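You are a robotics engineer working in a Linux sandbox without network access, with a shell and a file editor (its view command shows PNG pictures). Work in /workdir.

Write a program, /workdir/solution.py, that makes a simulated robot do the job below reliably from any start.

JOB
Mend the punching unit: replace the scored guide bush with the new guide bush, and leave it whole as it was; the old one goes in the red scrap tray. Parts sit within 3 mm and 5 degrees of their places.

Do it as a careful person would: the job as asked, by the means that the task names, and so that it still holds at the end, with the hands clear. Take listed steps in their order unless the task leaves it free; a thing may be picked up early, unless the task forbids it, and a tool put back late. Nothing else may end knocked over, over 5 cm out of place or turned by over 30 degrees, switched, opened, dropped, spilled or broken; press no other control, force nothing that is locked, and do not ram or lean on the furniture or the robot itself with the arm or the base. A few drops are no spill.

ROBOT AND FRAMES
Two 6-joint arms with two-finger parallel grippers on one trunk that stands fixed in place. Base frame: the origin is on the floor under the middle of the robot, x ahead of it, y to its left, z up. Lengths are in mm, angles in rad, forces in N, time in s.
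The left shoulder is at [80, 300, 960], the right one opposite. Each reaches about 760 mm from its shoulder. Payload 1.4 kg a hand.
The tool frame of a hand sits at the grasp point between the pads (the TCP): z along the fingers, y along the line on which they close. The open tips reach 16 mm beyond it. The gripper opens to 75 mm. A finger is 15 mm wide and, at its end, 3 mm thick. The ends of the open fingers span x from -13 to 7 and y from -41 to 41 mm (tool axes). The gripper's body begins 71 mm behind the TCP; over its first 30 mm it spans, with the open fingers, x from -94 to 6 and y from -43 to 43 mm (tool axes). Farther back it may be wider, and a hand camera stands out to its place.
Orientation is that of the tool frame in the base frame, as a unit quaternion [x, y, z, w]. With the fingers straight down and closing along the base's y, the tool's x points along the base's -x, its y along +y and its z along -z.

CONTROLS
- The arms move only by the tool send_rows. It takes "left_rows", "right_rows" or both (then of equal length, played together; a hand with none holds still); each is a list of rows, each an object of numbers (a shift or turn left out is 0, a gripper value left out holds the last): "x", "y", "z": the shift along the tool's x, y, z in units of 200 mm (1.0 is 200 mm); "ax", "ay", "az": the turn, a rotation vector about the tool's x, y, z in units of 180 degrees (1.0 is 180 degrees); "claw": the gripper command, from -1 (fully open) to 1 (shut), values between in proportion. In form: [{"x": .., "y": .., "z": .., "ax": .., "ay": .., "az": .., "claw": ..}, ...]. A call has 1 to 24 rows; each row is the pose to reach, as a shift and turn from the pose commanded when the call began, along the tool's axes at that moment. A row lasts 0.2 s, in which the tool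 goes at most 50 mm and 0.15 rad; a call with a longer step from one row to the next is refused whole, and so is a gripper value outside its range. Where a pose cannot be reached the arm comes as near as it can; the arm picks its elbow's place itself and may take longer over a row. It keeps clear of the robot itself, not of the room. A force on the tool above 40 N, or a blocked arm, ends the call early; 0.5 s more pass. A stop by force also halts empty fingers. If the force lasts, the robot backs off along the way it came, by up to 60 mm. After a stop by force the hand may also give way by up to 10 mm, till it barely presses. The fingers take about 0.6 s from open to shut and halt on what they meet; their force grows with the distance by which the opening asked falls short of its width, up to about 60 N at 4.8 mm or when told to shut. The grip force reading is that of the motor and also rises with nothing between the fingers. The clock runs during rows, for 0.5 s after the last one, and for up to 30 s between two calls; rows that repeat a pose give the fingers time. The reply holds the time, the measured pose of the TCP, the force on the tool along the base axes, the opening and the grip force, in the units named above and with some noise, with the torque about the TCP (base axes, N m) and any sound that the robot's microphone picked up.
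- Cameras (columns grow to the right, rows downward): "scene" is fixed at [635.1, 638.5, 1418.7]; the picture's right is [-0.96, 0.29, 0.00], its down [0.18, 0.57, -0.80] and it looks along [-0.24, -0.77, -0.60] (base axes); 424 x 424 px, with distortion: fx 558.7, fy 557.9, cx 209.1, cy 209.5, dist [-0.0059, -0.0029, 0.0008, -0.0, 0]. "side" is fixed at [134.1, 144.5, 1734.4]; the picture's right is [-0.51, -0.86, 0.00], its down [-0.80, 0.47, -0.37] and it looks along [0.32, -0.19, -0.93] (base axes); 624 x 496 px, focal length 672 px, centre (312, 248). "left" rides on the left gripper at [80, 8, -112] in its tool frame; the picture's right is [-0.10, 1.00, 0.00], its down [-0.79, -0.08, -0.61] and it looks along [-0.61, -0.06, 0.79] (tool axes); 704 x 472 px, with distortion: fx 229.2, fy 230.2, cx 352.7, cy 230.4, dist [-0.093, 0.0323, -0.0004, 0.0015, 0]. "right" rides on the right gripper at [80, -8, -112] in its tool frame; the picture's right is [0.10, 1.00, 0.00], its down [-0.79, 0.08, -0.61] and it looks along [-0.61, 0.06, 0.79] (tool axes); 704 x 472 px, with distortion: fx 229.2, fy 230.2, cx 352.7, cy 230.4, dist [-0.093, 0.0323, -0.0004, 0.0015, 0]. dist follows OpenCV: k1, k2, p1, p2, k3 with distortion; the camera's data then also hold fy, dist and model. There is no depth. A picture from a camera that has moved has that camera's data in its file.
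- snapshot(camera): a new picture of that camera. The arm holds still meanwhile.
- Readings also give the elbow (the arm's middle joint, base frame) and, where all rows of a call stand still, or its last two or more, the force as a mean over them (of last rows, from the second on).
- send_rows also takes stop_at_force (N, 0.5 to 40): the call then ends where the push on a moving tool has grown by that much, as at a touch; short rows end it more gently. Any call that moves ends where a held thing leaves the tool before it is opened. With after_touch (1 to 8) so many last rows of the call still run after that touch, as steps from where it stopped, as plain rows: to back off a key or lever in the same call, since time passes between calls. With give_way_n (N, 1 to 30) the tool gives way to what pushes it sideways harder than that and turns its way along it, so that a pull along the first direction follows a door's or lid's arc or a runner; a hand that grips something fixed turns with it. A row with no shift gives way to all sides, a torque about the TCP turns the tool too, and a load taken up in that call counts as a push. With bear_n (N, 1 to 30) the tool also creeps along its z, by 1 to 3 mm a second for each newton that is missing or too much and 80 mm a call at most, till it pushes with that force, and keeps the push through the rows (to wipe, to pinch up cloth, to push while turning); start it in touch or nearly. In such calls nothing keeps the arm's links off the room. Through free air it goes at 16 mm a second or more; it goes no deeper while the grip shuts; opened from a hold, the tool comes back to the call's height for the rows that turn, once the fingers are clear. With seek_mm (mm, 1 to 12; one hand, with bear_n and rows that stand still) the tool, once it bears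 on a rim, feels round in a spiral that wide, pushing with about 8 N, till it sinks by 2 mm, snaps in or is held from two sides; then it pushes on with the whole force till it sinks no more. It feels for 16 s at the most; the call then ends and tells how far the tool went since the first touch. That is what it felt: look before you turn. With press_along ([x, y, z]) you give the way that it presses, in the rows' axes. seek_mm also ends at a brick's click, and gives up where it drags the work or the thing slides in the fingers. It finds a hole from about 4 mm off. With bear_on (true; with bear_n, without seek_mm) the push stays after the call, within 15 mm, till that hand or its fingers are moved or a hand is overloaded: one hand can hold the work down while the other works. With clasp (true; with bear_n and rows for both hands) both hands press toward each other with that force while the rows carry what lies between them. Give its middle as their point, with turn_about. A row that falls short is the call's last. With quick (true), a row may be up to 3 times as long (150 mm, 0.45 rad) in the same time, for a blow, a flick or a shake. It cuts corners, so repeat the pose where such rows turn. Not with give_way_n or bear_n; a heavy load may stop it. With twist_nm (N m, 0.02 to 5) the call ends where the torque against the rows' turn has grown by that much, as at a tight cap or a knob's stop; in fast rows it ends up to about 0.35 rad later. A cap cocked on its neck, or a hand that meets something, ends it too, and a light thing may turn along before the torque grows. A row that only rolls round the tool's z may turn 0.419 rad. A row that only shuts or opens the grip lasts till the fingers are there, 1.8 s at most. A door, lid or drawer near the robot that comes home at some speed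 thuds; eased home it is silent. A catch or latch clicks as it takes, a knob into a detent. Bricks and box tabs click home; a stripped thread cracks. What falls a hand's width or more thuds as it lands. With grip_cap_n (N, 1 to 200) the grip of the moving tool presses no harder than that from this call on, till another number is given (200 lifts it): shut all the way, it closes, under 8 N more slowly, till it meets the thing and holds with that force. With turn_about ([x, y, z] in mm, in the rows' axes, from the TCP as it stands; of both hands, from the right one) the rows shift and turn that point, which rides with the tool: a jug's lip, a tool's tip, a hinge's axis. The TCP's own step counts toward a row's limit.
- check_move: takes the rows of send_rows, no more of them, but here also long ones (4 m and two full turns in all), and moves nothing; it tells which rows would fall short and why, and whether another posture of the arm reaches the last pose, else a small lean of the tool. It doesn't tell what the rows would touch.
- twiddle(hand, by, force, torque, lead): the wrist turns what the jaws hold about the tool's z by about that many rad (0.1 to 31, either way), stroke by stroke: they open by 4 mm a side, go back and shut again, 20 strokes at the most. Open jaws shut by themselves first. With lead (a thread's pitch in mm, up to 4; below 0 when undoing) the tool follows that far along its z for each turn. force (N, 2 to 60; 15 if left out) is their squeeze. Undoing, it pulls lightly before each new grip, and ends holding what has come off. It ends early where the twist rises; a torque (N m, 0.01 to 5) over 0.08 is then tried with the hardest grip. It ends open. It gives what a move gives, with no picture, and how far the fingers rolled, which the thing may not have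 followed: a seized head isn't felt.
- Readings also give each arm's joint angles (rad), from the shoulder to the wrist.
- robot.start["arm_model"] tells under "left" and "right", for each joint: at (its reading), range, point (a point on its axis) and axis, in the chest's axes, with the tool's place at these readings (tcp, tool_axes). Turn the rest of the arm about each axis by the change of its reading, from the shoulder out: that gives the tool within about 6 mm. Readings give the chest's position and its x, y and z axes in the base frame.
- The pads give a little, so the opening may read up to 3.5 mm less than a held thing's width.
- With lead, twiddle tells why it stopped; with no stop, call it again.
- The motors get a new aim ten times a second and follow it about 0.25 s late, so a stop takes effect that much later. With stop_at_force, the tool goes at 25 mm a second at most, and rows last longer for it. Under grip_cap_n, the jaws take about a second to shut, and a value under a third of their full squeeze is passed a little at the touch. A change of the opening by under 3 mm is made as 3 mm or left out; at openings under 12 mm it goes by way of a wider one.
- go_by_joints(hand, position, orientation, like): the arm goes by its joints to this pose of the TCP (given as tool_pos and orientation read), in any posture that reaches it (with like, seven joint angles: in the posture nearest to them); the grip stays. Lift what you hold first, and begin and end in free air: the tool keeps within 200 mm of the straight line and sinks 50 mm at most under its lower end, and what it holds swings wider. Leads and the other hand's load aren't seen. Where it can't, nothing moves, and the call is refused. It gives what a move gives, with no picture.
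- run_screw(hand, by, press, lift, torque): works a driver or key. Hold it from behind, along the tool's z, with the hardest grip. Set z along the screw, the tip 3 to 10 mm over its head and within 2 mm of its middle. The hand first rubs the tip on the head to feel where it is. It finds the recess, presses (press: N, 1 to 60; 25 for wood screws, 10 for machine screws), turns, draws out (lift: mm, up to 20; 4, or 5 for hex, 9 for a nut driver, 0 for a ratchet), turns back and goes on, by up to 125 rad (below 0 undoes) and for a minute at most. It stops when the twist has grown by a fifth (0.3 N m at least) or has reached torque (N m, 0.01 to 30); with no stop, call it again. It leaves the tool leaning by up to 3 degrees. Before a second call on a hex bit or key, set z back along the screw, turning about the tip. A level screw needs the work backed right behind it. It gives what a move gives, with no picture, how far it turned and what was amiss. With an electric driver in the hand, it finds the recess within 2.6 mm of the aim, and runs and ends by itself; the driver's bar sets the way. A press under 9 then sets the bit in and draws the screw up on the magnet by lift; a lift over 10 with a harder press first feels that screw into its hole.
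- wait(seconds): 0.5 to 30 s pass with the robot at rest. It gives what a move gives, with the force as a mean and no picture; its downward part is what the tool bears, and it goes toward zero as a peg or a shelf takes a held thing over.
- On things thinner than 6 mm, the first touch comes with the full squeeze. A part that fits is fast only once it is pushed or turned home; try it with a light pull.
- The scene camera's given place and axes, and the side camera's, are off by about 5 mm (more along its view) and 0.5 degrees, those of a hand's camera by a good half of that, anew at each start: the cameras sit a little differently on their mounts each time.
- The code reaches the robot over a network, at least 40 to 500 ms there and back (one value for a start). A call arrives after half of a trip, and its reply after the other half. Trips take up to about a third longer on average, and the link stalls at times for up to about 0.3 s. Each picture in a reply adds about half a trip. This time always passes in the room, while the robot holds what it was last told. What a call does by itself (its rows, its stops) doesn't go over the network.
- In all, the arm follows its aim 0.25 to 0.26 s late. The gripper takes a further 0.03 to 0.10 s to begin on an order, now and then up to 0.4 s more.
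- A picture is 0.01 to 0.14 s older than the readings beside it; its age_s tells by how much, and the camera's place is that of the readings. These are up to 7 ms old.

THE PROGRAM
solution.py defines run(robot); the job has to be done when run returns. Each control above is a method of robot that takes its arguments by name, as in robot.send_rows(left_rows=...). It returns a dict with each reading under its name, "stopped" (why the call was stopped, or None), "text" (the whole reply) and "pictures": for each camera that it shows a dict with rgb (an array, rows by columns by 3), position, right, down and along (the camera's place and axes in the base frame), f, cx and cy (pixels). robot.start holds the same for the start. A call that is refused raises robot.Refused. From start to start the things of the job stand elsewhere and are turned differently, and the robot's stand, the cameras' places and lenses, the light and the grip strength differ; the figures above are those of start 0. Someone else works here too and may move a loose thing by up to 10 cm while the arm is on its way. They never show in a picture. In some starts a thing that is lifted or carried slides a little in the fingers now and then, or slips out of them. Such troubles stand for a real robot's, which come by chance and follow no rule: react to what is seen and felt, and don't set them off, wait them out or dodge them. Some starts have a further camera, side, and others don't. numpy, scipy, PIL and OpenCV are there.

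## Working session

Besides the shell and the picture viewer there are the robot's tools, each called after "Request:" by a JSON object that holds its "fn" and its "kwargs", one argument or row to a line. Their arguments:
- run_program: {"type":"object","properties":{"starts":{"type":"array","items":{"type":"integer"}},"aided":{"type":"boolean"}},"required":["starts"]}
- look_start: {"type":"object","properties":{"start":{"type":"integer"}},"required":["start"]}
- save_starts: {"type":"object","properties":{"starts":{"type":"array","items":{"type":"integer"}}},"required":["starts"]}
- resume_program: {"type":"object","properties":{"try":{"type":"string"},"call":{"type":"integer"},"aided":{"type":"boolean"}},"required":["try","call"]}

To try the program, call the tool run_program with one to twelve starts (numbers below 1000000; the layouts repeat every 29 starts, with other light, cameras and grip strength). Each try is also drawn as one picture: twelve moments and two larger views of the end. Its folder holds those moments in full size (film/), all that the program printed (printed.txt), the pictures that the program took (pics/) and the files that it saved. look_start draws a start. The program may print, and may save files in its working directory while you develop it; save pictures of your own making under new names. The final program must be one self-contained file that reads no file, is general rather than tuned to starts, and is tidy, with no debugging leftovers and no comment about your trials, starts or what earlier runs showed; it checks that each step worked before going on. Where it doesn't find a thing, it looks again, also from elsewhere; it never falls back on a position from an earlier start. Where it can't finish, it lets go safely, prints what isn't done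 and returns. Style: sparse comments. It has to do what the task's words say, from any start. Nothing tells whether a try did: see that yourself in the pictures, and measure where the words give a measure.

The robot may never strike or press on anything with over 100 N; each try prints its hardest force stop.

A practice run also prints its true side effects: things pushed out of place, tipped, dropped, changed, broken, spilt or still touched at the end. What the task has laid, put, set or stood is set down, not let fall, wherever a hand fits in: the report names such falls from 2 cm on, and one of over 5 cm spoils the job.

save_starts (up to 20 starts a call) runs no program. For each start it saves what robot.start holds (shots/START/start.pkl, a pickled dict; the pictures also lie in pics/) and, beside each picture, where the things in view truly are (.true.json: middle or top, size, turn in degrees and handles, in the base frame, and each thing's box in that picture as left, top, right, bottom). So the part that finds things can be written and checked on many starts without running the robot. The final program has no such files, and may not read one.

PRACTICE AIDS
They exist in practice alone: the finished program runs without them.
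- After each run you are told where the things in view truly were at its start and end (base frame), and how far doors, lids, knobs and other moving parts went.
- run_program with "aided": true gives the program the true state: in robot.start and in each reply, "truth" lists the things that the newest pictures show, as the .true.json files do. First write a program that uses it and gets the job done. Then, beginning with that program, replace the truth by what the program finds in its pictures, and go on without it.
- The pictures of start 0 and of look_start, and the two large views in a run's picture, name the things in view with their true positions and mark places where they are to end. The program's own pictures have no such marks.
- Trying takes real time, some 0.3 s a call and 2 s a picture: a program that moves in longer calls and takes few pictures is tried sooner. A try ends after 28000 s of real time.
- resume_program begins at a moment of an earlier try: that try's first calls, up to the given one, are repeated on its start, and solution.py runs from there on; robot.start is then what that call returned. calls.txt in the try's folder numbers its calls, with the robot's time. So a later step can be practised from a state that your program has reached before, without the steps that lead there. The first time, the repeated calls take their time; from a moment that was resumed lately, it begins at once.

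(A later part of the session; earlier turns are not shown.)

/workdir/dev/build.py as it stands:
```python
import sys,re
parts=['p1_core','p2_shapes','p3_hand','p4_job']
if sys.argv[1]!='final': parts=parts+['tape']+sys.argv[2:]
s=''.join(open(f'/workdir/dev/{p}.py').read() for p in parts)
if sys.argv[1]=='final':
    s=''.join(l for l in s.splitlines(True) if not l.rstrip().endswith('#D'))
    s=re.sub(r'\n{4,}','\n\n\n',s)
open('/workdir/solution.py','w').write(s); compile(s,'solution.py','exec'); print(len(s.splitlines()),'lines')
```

```bash
cd /workdir && wc -l solution.py && ls runs | tail -20
```

```text
1863 solution.py
055_start134
055_start135
055_start136
055_start137
055_start138
055_start139
055_start140
055_start141
055_start142
055_start143
055_start144
055_start145
056_start141
056_start143
057_start143
058_start141
059_start116
059_start125
059_start141
059_start23
```

```bash
cd /workdir && ls runs | tail -3 && cat dev/xs.py 2>/dev/null | head -80
```

```text
059_start125
059_start141
059_start23


def trials(self):
    hand, part = self.hand, self.spring
    for y, heading in ((20, 45), (70, -40), (100, 25)):
        self.pick(part, SITES[0], 35, 20)
        self.lift()
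        hand.travel(*hand.carry_pose(vec(52, y, 100), rad(heading)))
        hand.look()
        p, R = hand.pose(); R = lean(rad(heading), rad(62))
        hand.move(vec(44, y, 125), R); hand.look(); hand.move(vec(46, y, 104), R)
        self.release(); hand.rise(30)
        try:
            self.recover(part)
            self.see_to(part, self.park_spring, lambda s: is_aside(s) and s.p[0] < 26)
            print('ok', y)
        except Trouble as t:
            print(y, t); break
    raise SystemExit
Job.park_spring0 = Job.park_spring
def run(robot):
    robot = Tape(robot); job = Job(robot)
    job.steps = {k: v for k, v in list(job.steps.items())[:2]}; job.steps['x'] = (job.old, lambda: trials(job), is_home)
    try: job.work()
    except (Trouble, SystemExit) as t: print(t)
    finally: pickle.dump(LOG, open('log.pkl', 'wb')); robot.save()
```

Request:
{"fn": "run_program", "kwargs": {
  "starts": [141,139,143],
  "aided": true
}}

```text
start 141: the program ran to its end; ended at 822 s after 507 calls; force stops 0; side effects: none; picture: runs/060_start141/film.png
truly, at the start (base frame, mm): guide bush middle [417.0, -249.0, 767.0], turned 159.0 degrees; stripper spring middle [483.0, -122.0, 849.0], turned -90.0 degrees; spring collar middle [483.0, -122.0, 871.0], turned -90.0 degrees; headed punch middle [483.0, -122.0, 838.0], turned -90.0 degrees; scored guide bush middle [483.0, -122.0, 811.0], turned -90.0 degrees; red scrap tray top [473.0, 100.0, 744.0], turned -90.0 degrees; blue plug gauge middle [425.0, 297.0, 773.0], turned -90.0 degrees; green plug gauge middle [449.0, 253.0, 773.0], turned -90.0 degrees; white plug gauge middle [473.0, 297.0, 773.0], turned -90.0 degrees; red plug gauge middle [497.0, 253.0, 773.0], turned -90.0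 degrees; gauge block middle [473.0, 275.0, 751.0], turned -90.0 degrees; tool block middle [493.0, -249.0, 755.0], turned -96.0 degrees; yellow plug gauge middle [521.0, 297.0, 773.0], turned -90.0 degrees; punching unit frame middle [483.0, -66.0, 781.0], turned -90.0 degrees; stamped bracket middle [417.0, 470.0, 751.0], turned -90.0 degrees; scrap tray middle [473.0, 100.0, 754.0], turned -90.0 degrees
truly, at the end (base frame, mm): guide bush middle [417.0, -249.0, 767.0], turned 159.0 degrees; stripper spring middle [480.0, -18.0, 839.0], turned 55.0 degrees; spring collar middle [525.0, -252.0, 775.0], turned -106.0 degrees; headed punch middle [525.0, -252.0, 798.0], turned -106.0 degrees; scored guide bush middle [483.0, -122.0, 811.0], turned -90.0 degrees; red scrap tray top [473.0, 100.0, 744.0], turned -90.0 degrees; punching unit frame middle [483.0, -66.0, 781.0], turned -90.0 degrees; scrap tray middle [473.0, 100.0, 754.0], turned -90.0 degrees; leaflet middle [691.0, -82.0, 873.0], turned -90.0 degrees; tool block middle [493.0, -249.0, 755.0], turned -96.0 degrees; red plug gauge middle [497.0, 253.0, 773.0], turned -90.0 degrees; green plug gauge middle [449.0, 253.0, 773.0], turned -90.0 degrees; gauge block middle [473.0, 275.0, 751.0], turned -90.0 degrees; blue plug gauge middle [425.0, 297.0, 773.0], turned -90.0 degrees; white plug gauge middle [473.0, 297.0, 773.0], turned -90.0 degrees; yellow plug gauge middle [521.0, 297.0, 773.0], turned -90.0 degrees
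ok 20
ok 70
ok 100

start 139: the program ran to its end; ended at 753 s after 520 calls; force stops 0; side effects: none; picture: runs/060_start139/film.png
truly, at the start (base frame, mm): guide bush middle [404.0, -158.0, 767.0], turned 174.0 degrees; stripper spring middle [483.0, -122.0, 849.0], turned -90.0 degrees; spring collar middle [483.0, -122.0, 871.0], turned -90.0 degrees; headed punch middle [483.0, -122.0, 838.0], turned -90.0 degrees; scored guide bush middle [483.0, -122.0, 811.0], turned -90.0 degrees; red scrap tray top [473.0, 100.0, 744.0], turned -90.0 degrees; tool block middle [463.0, -215.0, 755.0], turned -90.0 degrees; punching unit frame middle [483.0, -66.0, 781.0], turned -90.0 degrees; scrap tray middle [473.0, 100.0, 754.0], turned -90.0 degrees; green plug gauge middle [449.0, 253.0, 773.0], turned -90.0 degrees; blue plug gauge middle [425.0, 297.0, 773.0], turned -90.0 degrees; red plug gauge middle [497.0, 253.0, 773.0], turned -90.0 degrees; white plug gauge middle [473.0, 297.0, 773.0], turned -90.0 degrees; gauge block middle [473.0, 275.0, 751.0], turned -90.0 degrees; yellow plug gauge middle [521.0, 297.0, 773.0], turned -90.0 degrees; leaflet middle [665.0, -18.0, 873.0], turned -92.0 degrees
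truly, at the end (base frame, mm): guide bush middle [404.0, -158.0, 767.0], turned 174.0 degrees; stripper spring middle [482.0, -16.0, 839.0], turned 31.0 degrees; spring collar middle [495.0, -214.0, 775.0], turned -101.0 degrees; headed punch middle [495.0, -214.0, 798.0], turned -100.0 degrees; scored guide bush middle [482.0, -122.0, 811.0], turned -90.0 degrees; red scrap tray top [473.0, 100.0, 744.0], turned -90.0 degrees; punching unit frame middle [483.0, -66.0, 781.0], turned -90.0 degrees; scrap tray middle [473.0, 100.0, 754.0], turned -90.0 degrees; leaflet middle [671.0, -18.0, 873.0], turned -92.0 degrees; tool block middle [462.0, -215.0, 755.0], turned -90.0 degrees; red plug gauge middle [497.0, 253.0, 773.0], turned -90.0 degrees; green plug gauge middle [449.0, 253.0, 773.0], turned -90.0 degrees; blue plug gauge middle [425.0, 297.0, 773.0], turned -90.0 degrees; gauge block middle [473.0, 275.0, 751.0], turned -90.0 degrees; white plug gauge middle [473.0, 297.0, 773.0], turned -90.0 degrees; yellow plug gauge middle [521.0, 297.0, 773.0], turned -90.0 degrees
ok 20
ok 70
ok 100

start 143: the program ran to its end; ended at 702 s after 329 calls; force stops 0; side effects: none; picture: runs/060_start143/film.png
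truly, at the start (base frame, mm): guide bush middle [527.0, 255.0, 767.0], turned -63.0 degrees; stripper spring middle [463.0, 220.0, 849.0], turned -45.0 degrees; spring collar middle [463.0, 220.0, 871.0], turned -45.0 degrees; headed punch middle [463.0, 220.0, 838.0], turned -45.0 degrees; scored guide bush middle [463.0, 220.0, 811.0], turned -45.0 degrees; red scrap tray top [299.0, 370.0, 744.0], turned -45.0 degrees; scrap tray middle [299.0, 370.0, 754.0], turned -45.0 degrees; green plug gauge middle [174.0, 461.0, 773.0], turned -45.0 degrees; red plug gauge middle [208.0, 495.0, 773.0], turned -45.0 degrees; punching unit frame middle [424.0, 259.0, 781.0], turned -45.0 degrees; door middle [228.0, -511.0, 999.0], turned to 0.0 degrees (shut 0.0, open 100.0); blue plug gauge middle [126.0, 475.0, 773.0], turned -45.0 degrees; white plug gauge middle [160.0, 509.0, 773.0], turned -45.0 degrees; gauge block middle [175.0, 494.0, 751.0], turned -45.0 degrees; yellow plug gauge middle [194.0, 543.0, 773.0], turned -45.0 degrees; leaflet middle [619.0, 355.0, 873.0], turned -45.0 degrees
truly, at the end (base frame, mm): guide bush middle [527.0, 255.0, 767.0], turned -63.0 degrees; stripper spring middle [411.0, 281.0, 839.0], turned 77.0 degrees; spring collar middle [537.0, 165.0, 775.0], turned -19.0 degrees; headed punch middle [535.0, 165.0, 798.0], turned -21.0 degrees; scored guide bush middle [463.0, 220.0, 811.0], turned -45.0 degrees; red scrap tray top [299.0, 370.0, 744.0], turned -45.0 degrees; punching unit frame middle [424.0, 259.0, 781.0], turned -45.0 degrees; door middle [228.0, -511.0, 999.0], turned to 0.0 degrees (shut 0.0, open 100.0); scrap tray middle [299.0, 370.0, 754.0], turned -45.0 degrees; tool block middle [515.0, 140.0, 755.0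], turned -45.0 degrees; leaflet middle [620.0, 356.0, 873.0], turned -46.0 degrees; green plug gauge middle [174.0, 461.0, 773.0], turned -45.0 degrees; red plug gauge middle [208.0, 495.0, 773.0], turned -45.0 degrees; gauge block middle [175.0, 494.0, 751.0], turned -45.0 degrees; white plug gauge middle [160.0, 509.0, 773.0], turned -45.0 degrees; blue plug gauge middle [126.0, 475.0, 773.0], turned -45.0 degrees
truly, parts that move: door turns from 0 (shut) to 100 (open) degrees: 0 at the start, 0 to 0 on the way, 0 at the end
ok 20
ok 70
ok 100
```

```bash
cd /workdir && python3 dev/build.py final && python3 dev/lint.py; wc -l solution.py; mkdir -p dev/old/ctx14a && cp dev/p*.py dev/old/ctx14a/ && cp solution.py dev/old/ctx14a/final.py; grep -n "open(\|pickle\|truth\|#D" solution.py | head
```

```text
1758 lines
unused def run
longest [149, 140, 139, 139, 138, 138, 137, 136, 133, 131] over120 38 comments 20
1758 solution.py
```

Request:
{"fn": "run_program", "kwargs": {
  "starts": [146,147,148,149,150,151,152,153,154,155]
}}

```text
start 146: the program ran to its end; ended at 438 s after 313 calls; force stops 0; side effects: none; picture: runs/061_start146/film.png
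truly, at the start (base frame, mm): guide bush middle [489.0, -293.0, 767.0], turned -157.0 degrees; stripper spring middle [483.0, -122.0, 849.0], turned -90.0 degrees; spring collar middle [483.0, -122.0, 871.0], turned -90.0 degrees; headed punch middle [483.0, -122.0, 838.0], turned -90.0 degrees; scored guide bush middle [483.0, -122.0, 811.0], turned -90.0 degrees; red scrap tray top [473.0, 100.0, 744.0], turned -90.0 degrees; tool block middle [463.0, -215.0, 755.0], turned -90.0 degrees; punching unit frame middle [483.0, -66.0, 781.0], turned -90.0 degrees; scrap tray middle [473.0, 100.0, 754.0], turned -90.0 degrees; green plug gauge middle [449.0, 253.0, 773.0], turned -90.0 degrees; blue plug gauge middle [425.0, 297.0, 773.0], turned -90.0 degrees; red plug gauge middle [497.0, 253.0, 773.0], turned -90.0 degrees; white plug gauge middle [473.0, 297.0, 773.0], turned -90.0 degrees; gauge block middle [473.0, 275.0, 751.0], turned -90.0 degrees; yellow plug gauge middle [521.0, 297.0, 773.0], turned -90.0 degrees; leaflet middle [680.0, -69.0, 873.0], turned -86.0 degrees
truly, at the end (base frame, mm): guide bush middle [483.0, -122.0, 811.0], turned -141.0 degrees; stripper spring middle [483.0, -123.0, 850.0], turned -86.0 degrees; spring collar middle [482.0, -123.0, 872.0], turned -90.0 degrees; headed punch middle [483.0, -123.0, 839.0], turned -86.0 degrees; scored guide bush middle [441.0, 81.0, 771.0], turned -62.0 degrees; red scrap tray top [473.0, 100.0, 744.0], turned -90.0 degrees; tool block middle [463.0, -215.0, 755.0], turned -90.0 degrees; punching unit frame middle [483.0, -67.0, 781.0], turned -90.0 degrees; blue plug gauge middle [425.0, 297.0, 773.0], turned -90.0 degrees; green plug gauge middle [449.0, 253.0, 773.0], turned -90.0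 degrees; white plug gauge middle [473.0, 297.0, 773.0], turned -90.0 degrees; red plug gauge middle [497.0, 253.0, 773.0], turned -90.0 degrees; gauge block middle [473.0, 275.0, 751.0], turned -90.0 degrees; yellow plug gauge middle [521.0, 297.0, 773.0], turned -90.0 degrees; stamped bracket middle [417.0, 470.0, 751.0], turned -90.0 degrees; leaflet middle [680.0, -69.0, 873.0], turned -86.0 degrees

start 147: the program ran to its end; ended at 417 s after 304 calls; force stops 0; side effects: none; picture: runs/061_start147/film.png
truly, at the start (base frame, mm): guide bush middle [429.0, -355.0, 767.0], turned -9.0 degrees; stripper spring middle [483.0, -172.0, 849.0], turned -90.0 degrees; spring collar middle [483.0, -172.0, 871.0], turned -90.0 degrees; headed punch middle [483.0, -172.0, 838.0], turned -90.0 degrees; scored guide bush middle [483.0, -172.0, 811.0], turned -90.0 degrees; red scrap tray top [473.0, 50.0, 744.0], turned -90.0 degrees; blue plug gauge middle [425.0, 247.0, 773.0], turned -90.0 degrees; green plug gauge middle [449.0, 203.0, 773.0], turned -90.0 degrees; white plug gauge middle [473.0, 247.0, 773.0], turned -90.0 degrees; tool block middle [463.0, -265.0, 755.0], turned -90.0 degrees; red plug gauge middle [497.0, 203.0, 773.0], turned -90.0 degrees; stamped bracket middle [417.0, 420.0, 751.0], turned -90.0 degrees; punching unit frame middle [483.0, -116.0, 781.0], turned -90.0 degrees; gauge block middle [473.0, 225.0, 751.0], turned -90.0 degrees; yellow plug gauge middle [521.0, 247.0, 773.0], turned -90.0 degrees; leaflet middle [657.0, -200.0, 873.0], turned -90.0 degrees
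truly, at the end (base frame, mm): guide bush middle [483.0, -172.0, 811.0], turned 10.0 degrees; stripper spring middle [483.0, -172.0, 849.0], turned -91.0 degrees; spring collar middle [482.0, -171.0, 871.0], turned -89.0 degrees; headed punch middle [483.0, -172.0, 838.0], turned -91.0 degrees; scored guide bush middle [444.0, 32.0, 771.0], turned -65.0 degrees; red scrap tray top [473.0, 50.0, 744.0], turned -90.0 degrees; punching unit frame middle [483.0, -116.0, 781.0], turned -90.0 degrees; tool block middle [463.0, -265.0, 755.0], turned -90.0 degrees; blue plug gauge middle [425.0, 247.0, 773.0], turned -90.0 degrees; green plug gauge middle [449.0, 203.0, 773.0], turned -90.0 degrees; white plug gauge middle [473.0, 247.0, 773.0], turned -90.0 degrees; stamped bracket middle [417.0, 420.0, 751.0], turned -90.0 degrees; red plug gauge middle [497.0, 203.0, 773.0], turned -90.0 degrees; gauge block middle [473.0, 225.0, 751.0], turned -90.0 degrees; yellow plug gauge middle [521.0, 247.0, 773.0], turned -90.0 degrees; leaflet middle [657.0, -200.0, 873.0], turned -90.0 degrees

start 148: the program ran to its end; ended at 446 s after 291 calls; force stops 0; side effects: none; picture: runs/061_start148/film.png
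truly, at the start (base frame, mm): guide bush middle [549.0, -209.0, 767.0], turned 80.0 degrees; stripper spring middle [483.0, -122.0, 849.0], turned -90.0 degrees; spring collar middle [483.0, -122.0, 871.0], turned -90.0 degrees; headed punch middle [483.0, -122.0, 838.0], turned -90.0 degrees; scored guide bush middle [483.0, -122.0, 811.0], turned -90.0 degrees; red scrap tray top [473.0, 100.0, 744.0], turned -90.0 degrees; blue plug gauge middle [425.0, 297.0, 773.0], turned -90.0 degrees; green plug gauge middle [449.0, 253.0, 773.0], turned -90.0 degrees; white plug gauge middle [473.0, 297.0, 773.0], turned -90.0 degrees; tool block middle [463.0, -215.0, 755.0], turned -90.0 degrees; red plug gauge middle [497.0, 253.0, 773.0], turned -90.0 degrees; gauge block middle [473.0, 275.0, 751.0], turned -90.0 degrees; yellow plug gauge middle [521.0, 297.0, 773.0], turned -90.0 degrees; stamped bracket middle [417.0, 470.0, 751.0], turned -90.0 degrees; punching unit frame middle [483.0, -66.0, 781.0], turned -90.0 degrees; scrap tray middle [473.0, 100.0, 754.0], turned -90.0 degrees
truly, at the end (base frame, mm): guide bush middle [483.0, -122.0, 811.0], turned 79.0 degrees; stripper spring middle [482.0, -122.0, 849.0], turned -89.0 degrees; spring collar middle [482.0, -123.0, 871.0], turned -87.0 degrees; headed punch middle [483.0, -123.0, 838.0], turned -91.0 degrees; scored guide bush middle [442.0, 80.0, 771.0], turned -67.0 degrees; red scrap tray top [473.0, 100.0, 744.0], turned -90.0 degrees; tool block middle [463.0, -215.0, 755.0], turned -90.0 degrees; blue plug gauge middle [425.0, 297.0, 773.0], turned -90.0 degrees; punching unit frame middle [483.0, -66.0, 781.0], turned -90.0 degrees; green plug gauge middle [449.0, 253.0, 773.0], turned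 -90.0 degrees; white plug gauge middle [473.0, 297.0, 773.0], turned -90.0 degrees; red plug gauge middle [497.0, 253.0, 773.0], turned -90.0 degrees; gauge block middle [473.0, 275.0, 751.0], turned -90.0 degrees; yellow plug gauge middle [521.0, 297.0, 773.0], turned -90.0 degrees; stamped bracket middle [417.0, 470.0, 751.0], turned -90.0 degrees; scrap tray middle [473.0, 100.0, 754.0], turned -90.0 degrees

start 149: the program ran to its end; ended at 606 s after 352 calls; force stops 0; side effects: none; picture: runs/061_start149/film.png
truly, at the start (base frame, mm): guide bush middle [417.0, -252.0, 767.0], turned -29.0 degrees; stripper spring middle [483.0, -122.0, 849.0], turned -90.0 degrees; spring collar middle [483.0, -122.0, 871.0], turned -90.0 degrees; headed punch middle [483.0, -122.0, 838.0], turned -90.0 degrees; scored guide bush middle [483.0, -122.0, 811.0], turned -90.0 degrees; red scrap tray top [473.0, 100.0, 744.0], turned -90.0 degrees; punching unit frame middle [483.0, -66.0, 781.0], turned -90.0 degrees; tool block middle [491.0, -246.0, 755.0], turned -77.0 degrees; scrap tray middle [473.0, 100.0, 754.0], turned -90.0 degrees; green plug gauge middle [449.0, 253.0, 773.0], turned -90.0 degrees; blue plug gauge middle [425.0, 297.0, 773.0], turned -90.0 degrees; red plug gauge middle [497.0, 253.0, 773.0], turned -90.0 degrees; white plug gauge middle [473.0, 297.0, 773.0], turned -90.0 degrees; gauge block middle [473.0, 275.0, 751.0], turned -90.0 degrees; yellow plug gauge middle [521.0, 297.0, 773.0], turned -90.0 degrees; leaflet middle [678.0, -111.0, 873.0], turned -91.0 degrees
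truly, at the end (base frame, mm): guide bush middle [483.0, -122.0, 811.0], turned -30.0 degrees; stripper spring middle [483.0, -123.0, 849.0], turned -85.0 degrees; spring collar middle [482.0, -122.0, 871.0], turned -89.0 degrees; headed punch middle [483.0, -122.0, 838.0], turned -86.0 degrees; scored guide bush middle [441.0, 85.0, 771.0], turned -60.0 degrees; red scrap tray top [473.0, 100.0, 744.0], turned -90.0 degrees; blue plug gauge middle [425.0, 297.0, 773.0], turned -90.0 degrees; punching unit frame middle [483.0, -66.0, 781.0], turned -90.0 degrees; green plug gauge middle [449.0, 253.0, 773.0], turned -90.0 degrees; tool block middle [491.0, -246.0, 755.0], turned -77.0 degrees; white plug gauge middle [473.0, 297.0, 773.0], turned -90.0 degrees; red plug gauge middle [497.0, 253.0, 773.0], turned -90.0 degrees; gauge block middle [473.0, 275.0, 751.0], turned -90.0 degrees; yellow plug gauge middle [521.0, 297.0, 773.0], turned -90.0 degrees; stamped bracket middle [417.0, 470.0, 751.0], turned -90.0 degrees; leaflet middle [678.0, -111.0, 873.0], turned -91.0 degrees

start 150: the program ran to its end; ended at 544 s after 339 calls; force stops 0; side effects: none; picture: runs/061_start150/film.png
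truly, at the start (base frame, mm): guide bush middle [421.0, -134.0, 767.0], turned 1.0 degrees; stripper spring middle [483.0, -122.0, 849.0], turned -90.0 degrees; spring collar middle [483.0, -122.0, 871.0], turned -90.0 degrees; headed punch middle [483.0, -122.0, 838.0], turned -90.0 degrees; scored guide bush middle [483.0, -122.0, 811.0], turned -90.0 degrees; red scrap tray top [473.0, 100.0, 744.0], turned -90.0 degrees; tool block middle [463.0, -215.0, 755.0], turned -90.0 degrees; punching unit frame middle [483.0, -66.0, 781.0], turned -90.0 degrees; scrap tray middle [473.0, 100.0, 754.0], turned -90.0 degrees; green plug gauge middle [449.0, 253.0, 773.0], turned -90.0 degrees; blue plug gauge middle [425.0, 297.0, 773.0], turned -90.0 degrees; red plug gauge middle [497.0, 253.0, 773.0], turned -90.0 degrees; white plug gauge middle [473.0, 297.0, 773.0], turned -90.0 degrees; gauge block middle [473.0, 275.0, 751.0], turned -90.0 degrees; yellow plug gauge middle [521.0, 297.0, 773.0], turned -90.0 degrees; leaflet middle [658.0, -99.0, 873.0], turned -89.0 degrees
truly, at the end (base frame, mm): guide bush middle [483.0, -122.0, 811.0], turned 7.0 degrees; stripper spring middle [483.0, -121.0, 849.0], turned -56.0 degrees; spring collar middle [482.0, -122.0, 871.0], turned -87.0 degrees; headed punch middle [483.0, -122.0, 838.0], turned -93.0 degrees; scored guide bush middle [442.0, 86.0, 771.0], turned -59.0 degrees; red scrap tray top [473.0, 100.0, 744.0], turned -90.0 degrees; tool block middle [462.0, -215.0, 755.0], turned -90.0 degrees; punching unit frame middle [483.0, -66.0, 781.0], turned -90.0 degrees; blue plug gauge middle [425.0, 297.0, 773.0], turned -90.0 degrees; green plug gauge middle [449.0, 253.0, 773.0], turned -90.0 degrees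; white plug gauge middle [473.0, 297.0, 773.0], turned -90.0 degrees; red plug gauge middle [497.0, 253.0, 773.0], turned -90.0 degrees; gauge block middle [473.0, 275.0, 751.0], turned -90.0 degrees; yellow plug gauge middle [521.0, 297.0, 773.0], turned -90.0 degrees; leaflet middle [658.0, -99.0, 873.0], turned -89.0 degrees; stamped bracket middle [417.0, 470.0, 751.0], turned -90.0 degrees

start 151: the program ran to its end; ended at 451 s after 287 calls; force stops 0; side effects: none; picture: runs/061_start151/film.png
truly, at the start (base frame, mm): guide bush middle [502.0, -300.0, 767.0], turned -93.0 degrees; stripper spring middle [483.0, -122.0, 849.0], turned -90.0 degrees; spring collar middle [483.0, -122.0, 871.0], turned -90.0 degrees; headed punch middle [483.0, -122.0, 838.0], turned -90.0 degrees; scored guide bush middle [483.0, -122.0, 811.0], turned -90.0 degrees; red scrap tray top [473.0, 100.0, 744.0], turned -90.0 degrees; tool block middle [463.0, -215.0, 755.0], turned -90.0 degrees; punching unit frame middle [483.0, -66.0, 781.0], turned -90.0 degrees; scrap tray middle [473.0, 100.0, 754.0], turned -90.0 degrees; green plug gauge middle [449.0, 253.0, 773.0], turned -90.0 degrees; blue plug gauge middle [425.0, 297.0, 773.0], turned -90.0 degrees; red plug gauge middle [497.0, 253.0, 773.0], turned -90.0 degrees; white plug gauge middle [473.0, 297.0, 773.0], turned -90.0 degrees; gauge block middle [473.0, 275.0, 751.0], turned -90.0 degrees; leaflet middle [654.0, -194.0, 873.0], turned -92.0 degrees; yellow plug gauge middle [521.0, 297.0, 773.0], turned -90.0 degrees
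truly, at the end (base frame, mm): guide bush middle [482.0, -122.0, 811.0], turned -74.0 degrees; stripper spring middle [482.0, -122.0, 849.0], turned -86.0 degrees; spring collar middle [482.0, -123.0, 871.0], turned -88.0 degrees; headed punch middle [482.0, -122.0, 838.0], turned -86.0 degrees; scored guide bush middle [442.0, 81.0, 771.0], turned -60.0 degrees; red scrap tray top [473.0, 100.0, 744.0], turned -90.0 degrees; tool block middle [462.0, -215.0, 755.0], turned -90.0 degrees; punching unit frame middle [483.0, -66.0, 781.0], turned -90.0 degrees; blue plug gauge middle [425.0, 297.0, 773.0], turned -90.0 degrees; green plug gauge middle [449.0, 253.0, 773.0], turned -90.0 degrees; white plug gauge middle [473.0, 297.0, 773.0], turned -90.0 degrees; red plug gauge middle [497.0, 253.0, 773.0], turned -90.0 degrees; gauge block middle [473.0, 275.0, 751.0], turned -90.0 degrees; leaflet middle [654.0, -194.0, 873.0], turned -92.0 degrees; yellow plug gauge middle [521.0, 297.0, 773.0], turned -90.0 degrees; stamped bracket middle [417.0, 470.0, 751.0], turned -90.0 degrees

start 152: the program ran to its end; ended at 364 s after 283 calls; force stops 0; side effects: none; picture: runs/061_start152/film.png
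truly, at the start (base frame, mm): guide bush middle [403.0, -129.0, 767.0], turned 112.0 degrees; stripper spring middle [483.0, -122.0, 849.0], turned -90.0 degrees; spring collar middle [483.0, -122.0, 871.0], turned -90.0 degrees; headed punch middle [483.0, -122.0, 838.0], turned -90.0 degrees; scored guide bush middle [483.0, -122.0, 811.0], turned -90.0 degrees; red scrap tray top [473.0, 100.0, 744.0], turned -90.0 degrees; tool block middle [463.0, -215.0, 755.0], turned -90.0 degrees; punching unit frame middle [483.0, -66.0, 781.0], turned -90.0 degrees; scrap tray middle [473.0, 100.0, 754.0], turned -90.0 degrees; green plug gauge middle [449.0, 253.0, 773.0], turned -90.0 degrees; blue plug gauge middle [425.0, 297.0, 773.0], turned -90.0 degrees; red plug gauge middle [497.0, 253.0, 773.0], turned -90.0 degrees; white plug gauge middle [473.0, 297.0, 773.0], turned -90.0 degrees; gauge block middle [473.0, 275.0, 751.0], turned -90.0 degrees; yellow plug gauge middle [521.0, 297.0, 773.0], turned -90.0 degrees; leaflet middle [662.0, -140.0, 873.0], turned -89.0 degrees
truly, at the end (base frame, mm): guide bush middle [483.0, -123.0, 812.0], turned 104.0 degrees; stripper spring middle [482.0, -123.0, 849.0], turned -84.0 degrees; spring collar middle [482.0, -123.0, 871.0], turned -88.0 degrees; headed punch middle [482.0, -123.0, 838.0], turned -88.0 degrees; scored guide bush middle [445.0, 82.0, 771.0], turned -60.0 degrees; red scrap tray top [473.0, 100.0, 744.0], turned -90.0 degrees; tool block middle [463.0, -215.0, 755.0], turned -90.0 degrees; blue plug gauge middle [425.0, 297.0, 773.0], turned -90.0 degrees; punching unit frame middle [483.0, -67.0, 781.0], turned -90.0 degrees; green plug gauge middle [449.0, 253.0, 773.0], turned -90.0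 degrees; white plug gauge middle [473.0, 297.0, 773.0], turned -90.0 degrees; red plug gauge middle [497.0, 253.0, 773.0], turned -90.0 degrees; gauge block middle [473.0, 275.0, 751.0], turned -90.0 degrees; yellow plug gauge middle [521.0, 297.0, 773.0], turned -90.0 degrees; leaflet middle [662.0, -140.0, 873.0], turned -89.0 degrees; stamped bracket middle [417.0, 470.0, 751.0], turned -90.0 degrees

start 153: the program ran to its end; ended at 397 s after 276 calls; force stops 0; side effects: none; picture: runs/061_start153/film.png
truly, at the start (base frame, mm): guide bush middle [414.0, -153.0, 767.0], turned -161.0 degrees; stripper spring middle [483.0, -122.0, 849.0], turned -90.0 degrees; spring collar middle [483.0, -122.0, 871.0], turned -90.0 degrees; headed punch middle [483.0, -122.0, 838.0], turned -90.0 degrees; scored guide bush middle [483.0, -122.0, 811.0], turned -90.0 degrees; red scrap tray top [473.0, 100.0, 744.0], turned -90.0 degrees; tool block middle [463.0, -215.0, 755.0], turned -90.0 degrees; scrap tray middle [473.0, 100.0, 754.0], turned -90.0 degrees; punching unit frame middle [483.0, -66.0, 781.0], turned -90.0 degrees; green plug gauge middle [449.0, 253.0, 773.0], turned -90.0 degrees; blue plug gauge middle [425.0, 297.0, 773.0], turned -90.0 degrees; red plug gauge middle [497.0, 253.0, 773.0], turned -90.0 degrees; white plug gauge middle [473.0, 297.0, 773.0], turned -90.0 degrees; gauge block middle [473.0, 275.0, 751.0], turned -90.0 degrees; yellow plug gauge middle [521.0, 297.0, 773.0], turned -90.0 degrees; leaflet middle [680.0, -83.0, 873.0], turned -94.0 degrees
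truly, at the end (base frame, mm): guide bush middle [483.0, -122.0, 812.0], turned -164.0 degrees; stripper spring middle [483.0, -122.0, 849.0], turned -87.0 degrees; spring collar middle [482.0, -122.0, 871.0], turned -87.0 degrees; headed punch middle [482.0, -122.0, 838.0], turned -87.0 degrees; scored guide bush middle [445.0, 81.0, 771.0], turned -66.0 degrees; red scrap tray top [473.0, 100.0, 744.0], turned -90.0 degrees; tool block middle [463.0, -215.0, 755.0], turned -90.0 degrees; punching unit frame middle [483.0, -66.0, 781.0], turned -90.0 degrees; blue plug gauge middle [425.0, 297.0, 773.0], turned -90.0 degrees; green plug gauge middle [449.0, 253.0, 773.0], turned -90.0 degrees; white plug gauge middle [473.0, 297.0, 773.0], turned -90.0 degrees; red plug gauge middle [497.0, 253.0, 773.0], turned -90.0 degrees; gauge block middle [473.0, 275.0, 751.0], turned -90.0 degrees; yellow plug gauge middle [521.0, 297.0, 773.0], turned -90.0 degrees; stamped bracket middle [417.0, 470.0, 751.0], turned -90.0 degrees; leaflet middle [680.0, -83.0, 873.0], turned -94.0 degrees

start 154: the program ran to its end; ended at 509 s after 361 calls; force stops 0; side effects: none; picture: runs/061_start154/film.png
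truly, at the start (base frame, mm): guide bush middle [325.0, -394.0, 767.0], turned -119.0 degrees; stripper spring middle [362.0, -463.0, 849.0], turned -135.0 degrees; spring collar middle [362.0, -463.0, 871.0], turned -135.0 degrees; headed punch middle [362.0, -463.0, 838.0], turned -135.0 degrees; scored guide bush middle [362.0, -463.0, 811.0], turned -135.0 degrees; red scrap tray top [511.0, -299.0, 744.0], turned -135.0 degrees; tool block middle [282.0, -515.0, 755.0], turned -135.0 degrees; punching unit frame middle [401.0, -424.0, 781.0], turned -135.0 degrees; leaflet middle [526.0, -549.0, 873.0], turned -135.0 degrees
truly, at the end (base frame, mm): guide bush middle [361.0, -463.0, 811.0], turned -130.0 degrees; stripper spring middle [361.0, -462.0, 849.0], turned -136.0 degrees; spring collar middle [361.0, -462.0, 871.0], turned -134.0 degrees; headed punch middle [361.0, -462.0, 838.0], turned -133.0 degrees; scored guide bush middle [478.0, -290.0, 771.0], turned -104.0 degrees; red scrap tray top [511.0, -299.0, 744.0], turned -135.0 degrees; punching unit frame middle [401.0, -424.0, 781.0], turned -135.0 degrees; tool block middle [281.0, -514.0, 755.0], turned -135.0 degrees; leaflet middle [526.0, -549.0, 873.0], turned -135.0 degrees; scrap tray middle [511.0, -299.0, 754.0], turned -135.0 degrees

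start 155: the program ran to its end; ended at 596 s after 340 calls; force stops 0; side effects: none; picture: runs/061_start155/film.png
truly, at the start (base frame, mm): guide bush middle [536.0, -300.0, 767.0], turned 30.0 degrees; stripper spring middle [483.0, -122.0, 849.0], turned -90.0 degrees; spring collar middle [483.0, -122.0, 871.0], turned -90.0 degrees; headed punch middle [483.0, -122.0, 838.0], turned -90.0 degrees; scored guide bush middle [483.0, -122.0, 811.0], turned -90.0 degrees; red scrap tray top [473.0, 100.0, 744.0], turned -90.0 degrees; blue plug gauge middle [425.0, 297.0, 773.0], turned -90.0 degrees; green plug gauge middle [449.0, 253.0, 773.0], turned -90.0 degrees; white plug gauge middle [473.0, 297.0, 773.0], turned -90.0 degrees; red plug gauge middle [497.0, 253.0, 773.0], turned -90.0 degrees; gauge block middle [473.0, 275.0, 751.0], turned -90.0 degrees; tool block middle [463.0, -215.0, 755.0], turned -90.0 degrees; yellow plug gauge middle [521.0, 297.0, 773.0], turned -90.0 degrees; punching unit frame middle [483.0, -66.0, 781.0], turned -90.0 degrees; stamped bracket middle [417.0, 470.0, 751.0], turned -90.0 degrees; scrap tray middle [473.0, 100.0, 754.0], turned -90.0 degrees
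truly, at the end (base frame, mm): guide bush middle [483.0, -122.0, 811.0], turned -154.0 degrees; stripper spring middle [482.0, -123.0, 850.0], turned -85.0 degrees; spring collar middle [482.0, -123.0, 872.0], turned -85.0 degrees; headed punch middle [482.0, -122.0, 839.0], turned -98.0 degrees; scored guide bush middle [446.0, 84.0, 771.0], turned -60.0 degrees; red scrap tray top [473.0, 100.0, 744.0], turned -90.0 degrees; tool block middle [463.0, -215.0, 755.0], turned -90.0 degrees; blue plug gauge middle [425.0, 297.0, 773.0], turned -90.0 degrees; punching unit frame middle [483.0, -67.0, 781.0], turned -90.0 degrees; green plug gauge middle [449.0, 253.0, 773.0], turned -90.0 degrees; white plug gauge middle [473.0, 297.0, 773.0], turned -90.0 degrees; red plug gauge middle [497.0, 253.0, 773.0], turned -90.0 degrees; gauge block middle [473.0, 275.0, 751.0], turned -90.0 degrees; yellow plug gauge middle [521.0, 297.0, 773.0], turned -90.0 degrees; stamped bracket middle [417.0, 470.0, 751.0], turned -90.0 degrees; scrap tray middle [473.0, 100.0, 754.0], turned -90.0 degrees
```

```bash
cd /workdir && cp solution.py dev/old/fallback_061.py; for d in runs/061*; do echo "== $d"; cat $d/printed.txt | head -20; done; ls runs/061_start146
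```

```text
== runs/061_start146
== runs/061_start147
== runs/061_start148
== runs/061_start149
== runs/061_start150
== runs/061_start151
== runs/061_start152
== runs/061_start153
== runs/061_start154
== runs/061_start155
calls.txt
film
film.png
pics
printed.txt
solution.py
```

View /workdir/runs/061_start155/film.png

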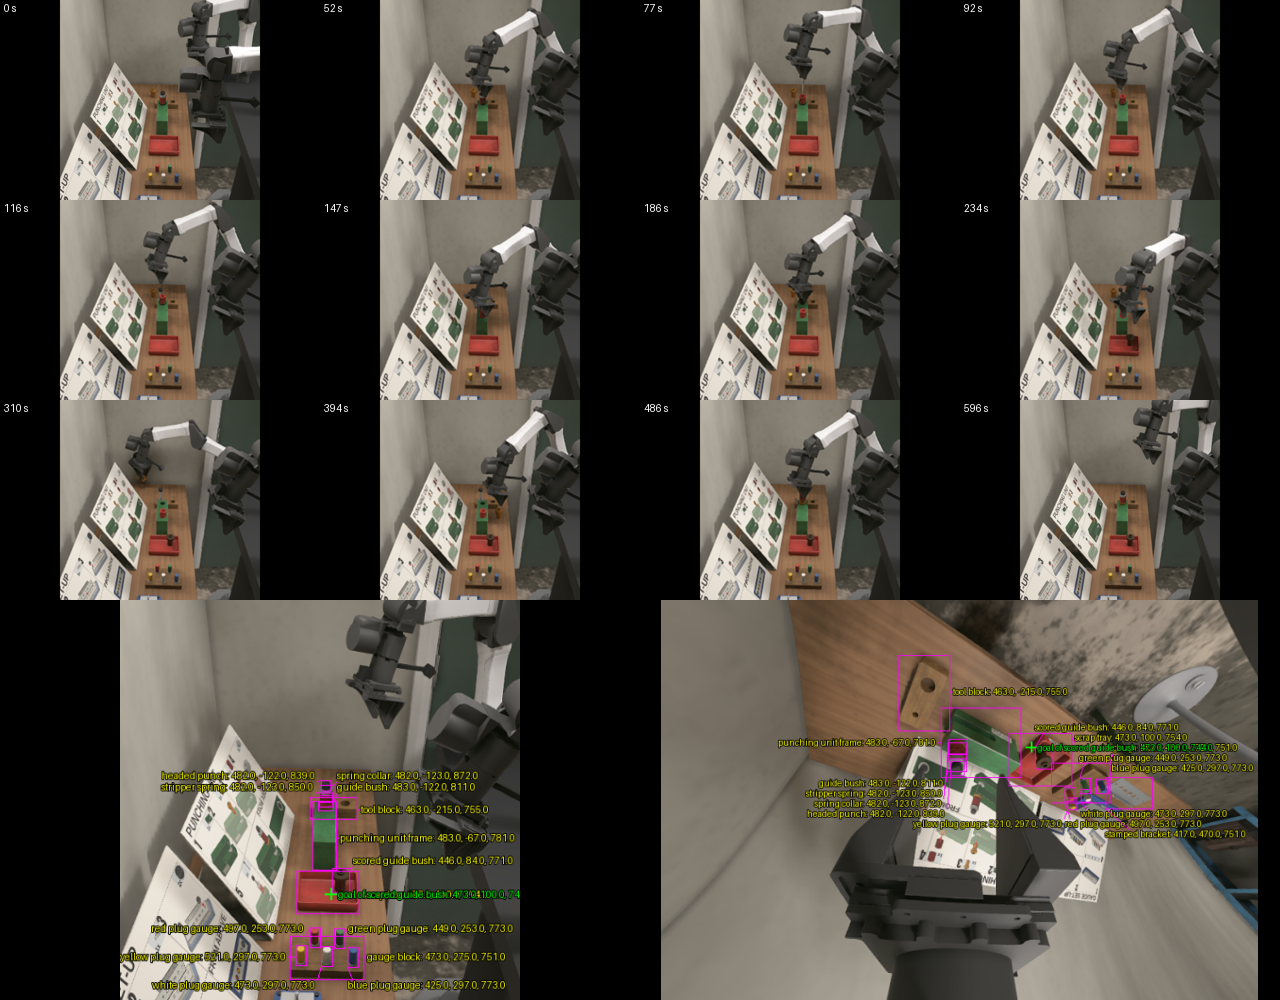

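```bash
cd /workdir && head -5 runs/061_start146/calls.txt | cut -c1-260; for d in runs/061*; do echo "== $d $(wc -l < $d/calls.txt) calls"; grep -i -n "left the\|stopp\|thud\|refus\|block" $d/calls.txt | cut -c1-200 | head -5; done
```

```text
1 2.6 s send_rows
2 4.5 s send_rows
3 4.7 s snapshot
4 18.3 s snapshot
5 29.4 s send_rows
== runs/061_start146 313 calls
== runs/061_start147 304 calls
== runs/061_start148 291 calls
== runs/061_start149 352 calls
== runs/061_start150 339 calls
== runs/061_start151 287 calls
== runs/061_start152 283 calls
== runs/061_start153 276 calls
== runs/061_start154 361 calls
== runs/061_start155 340 calls
```

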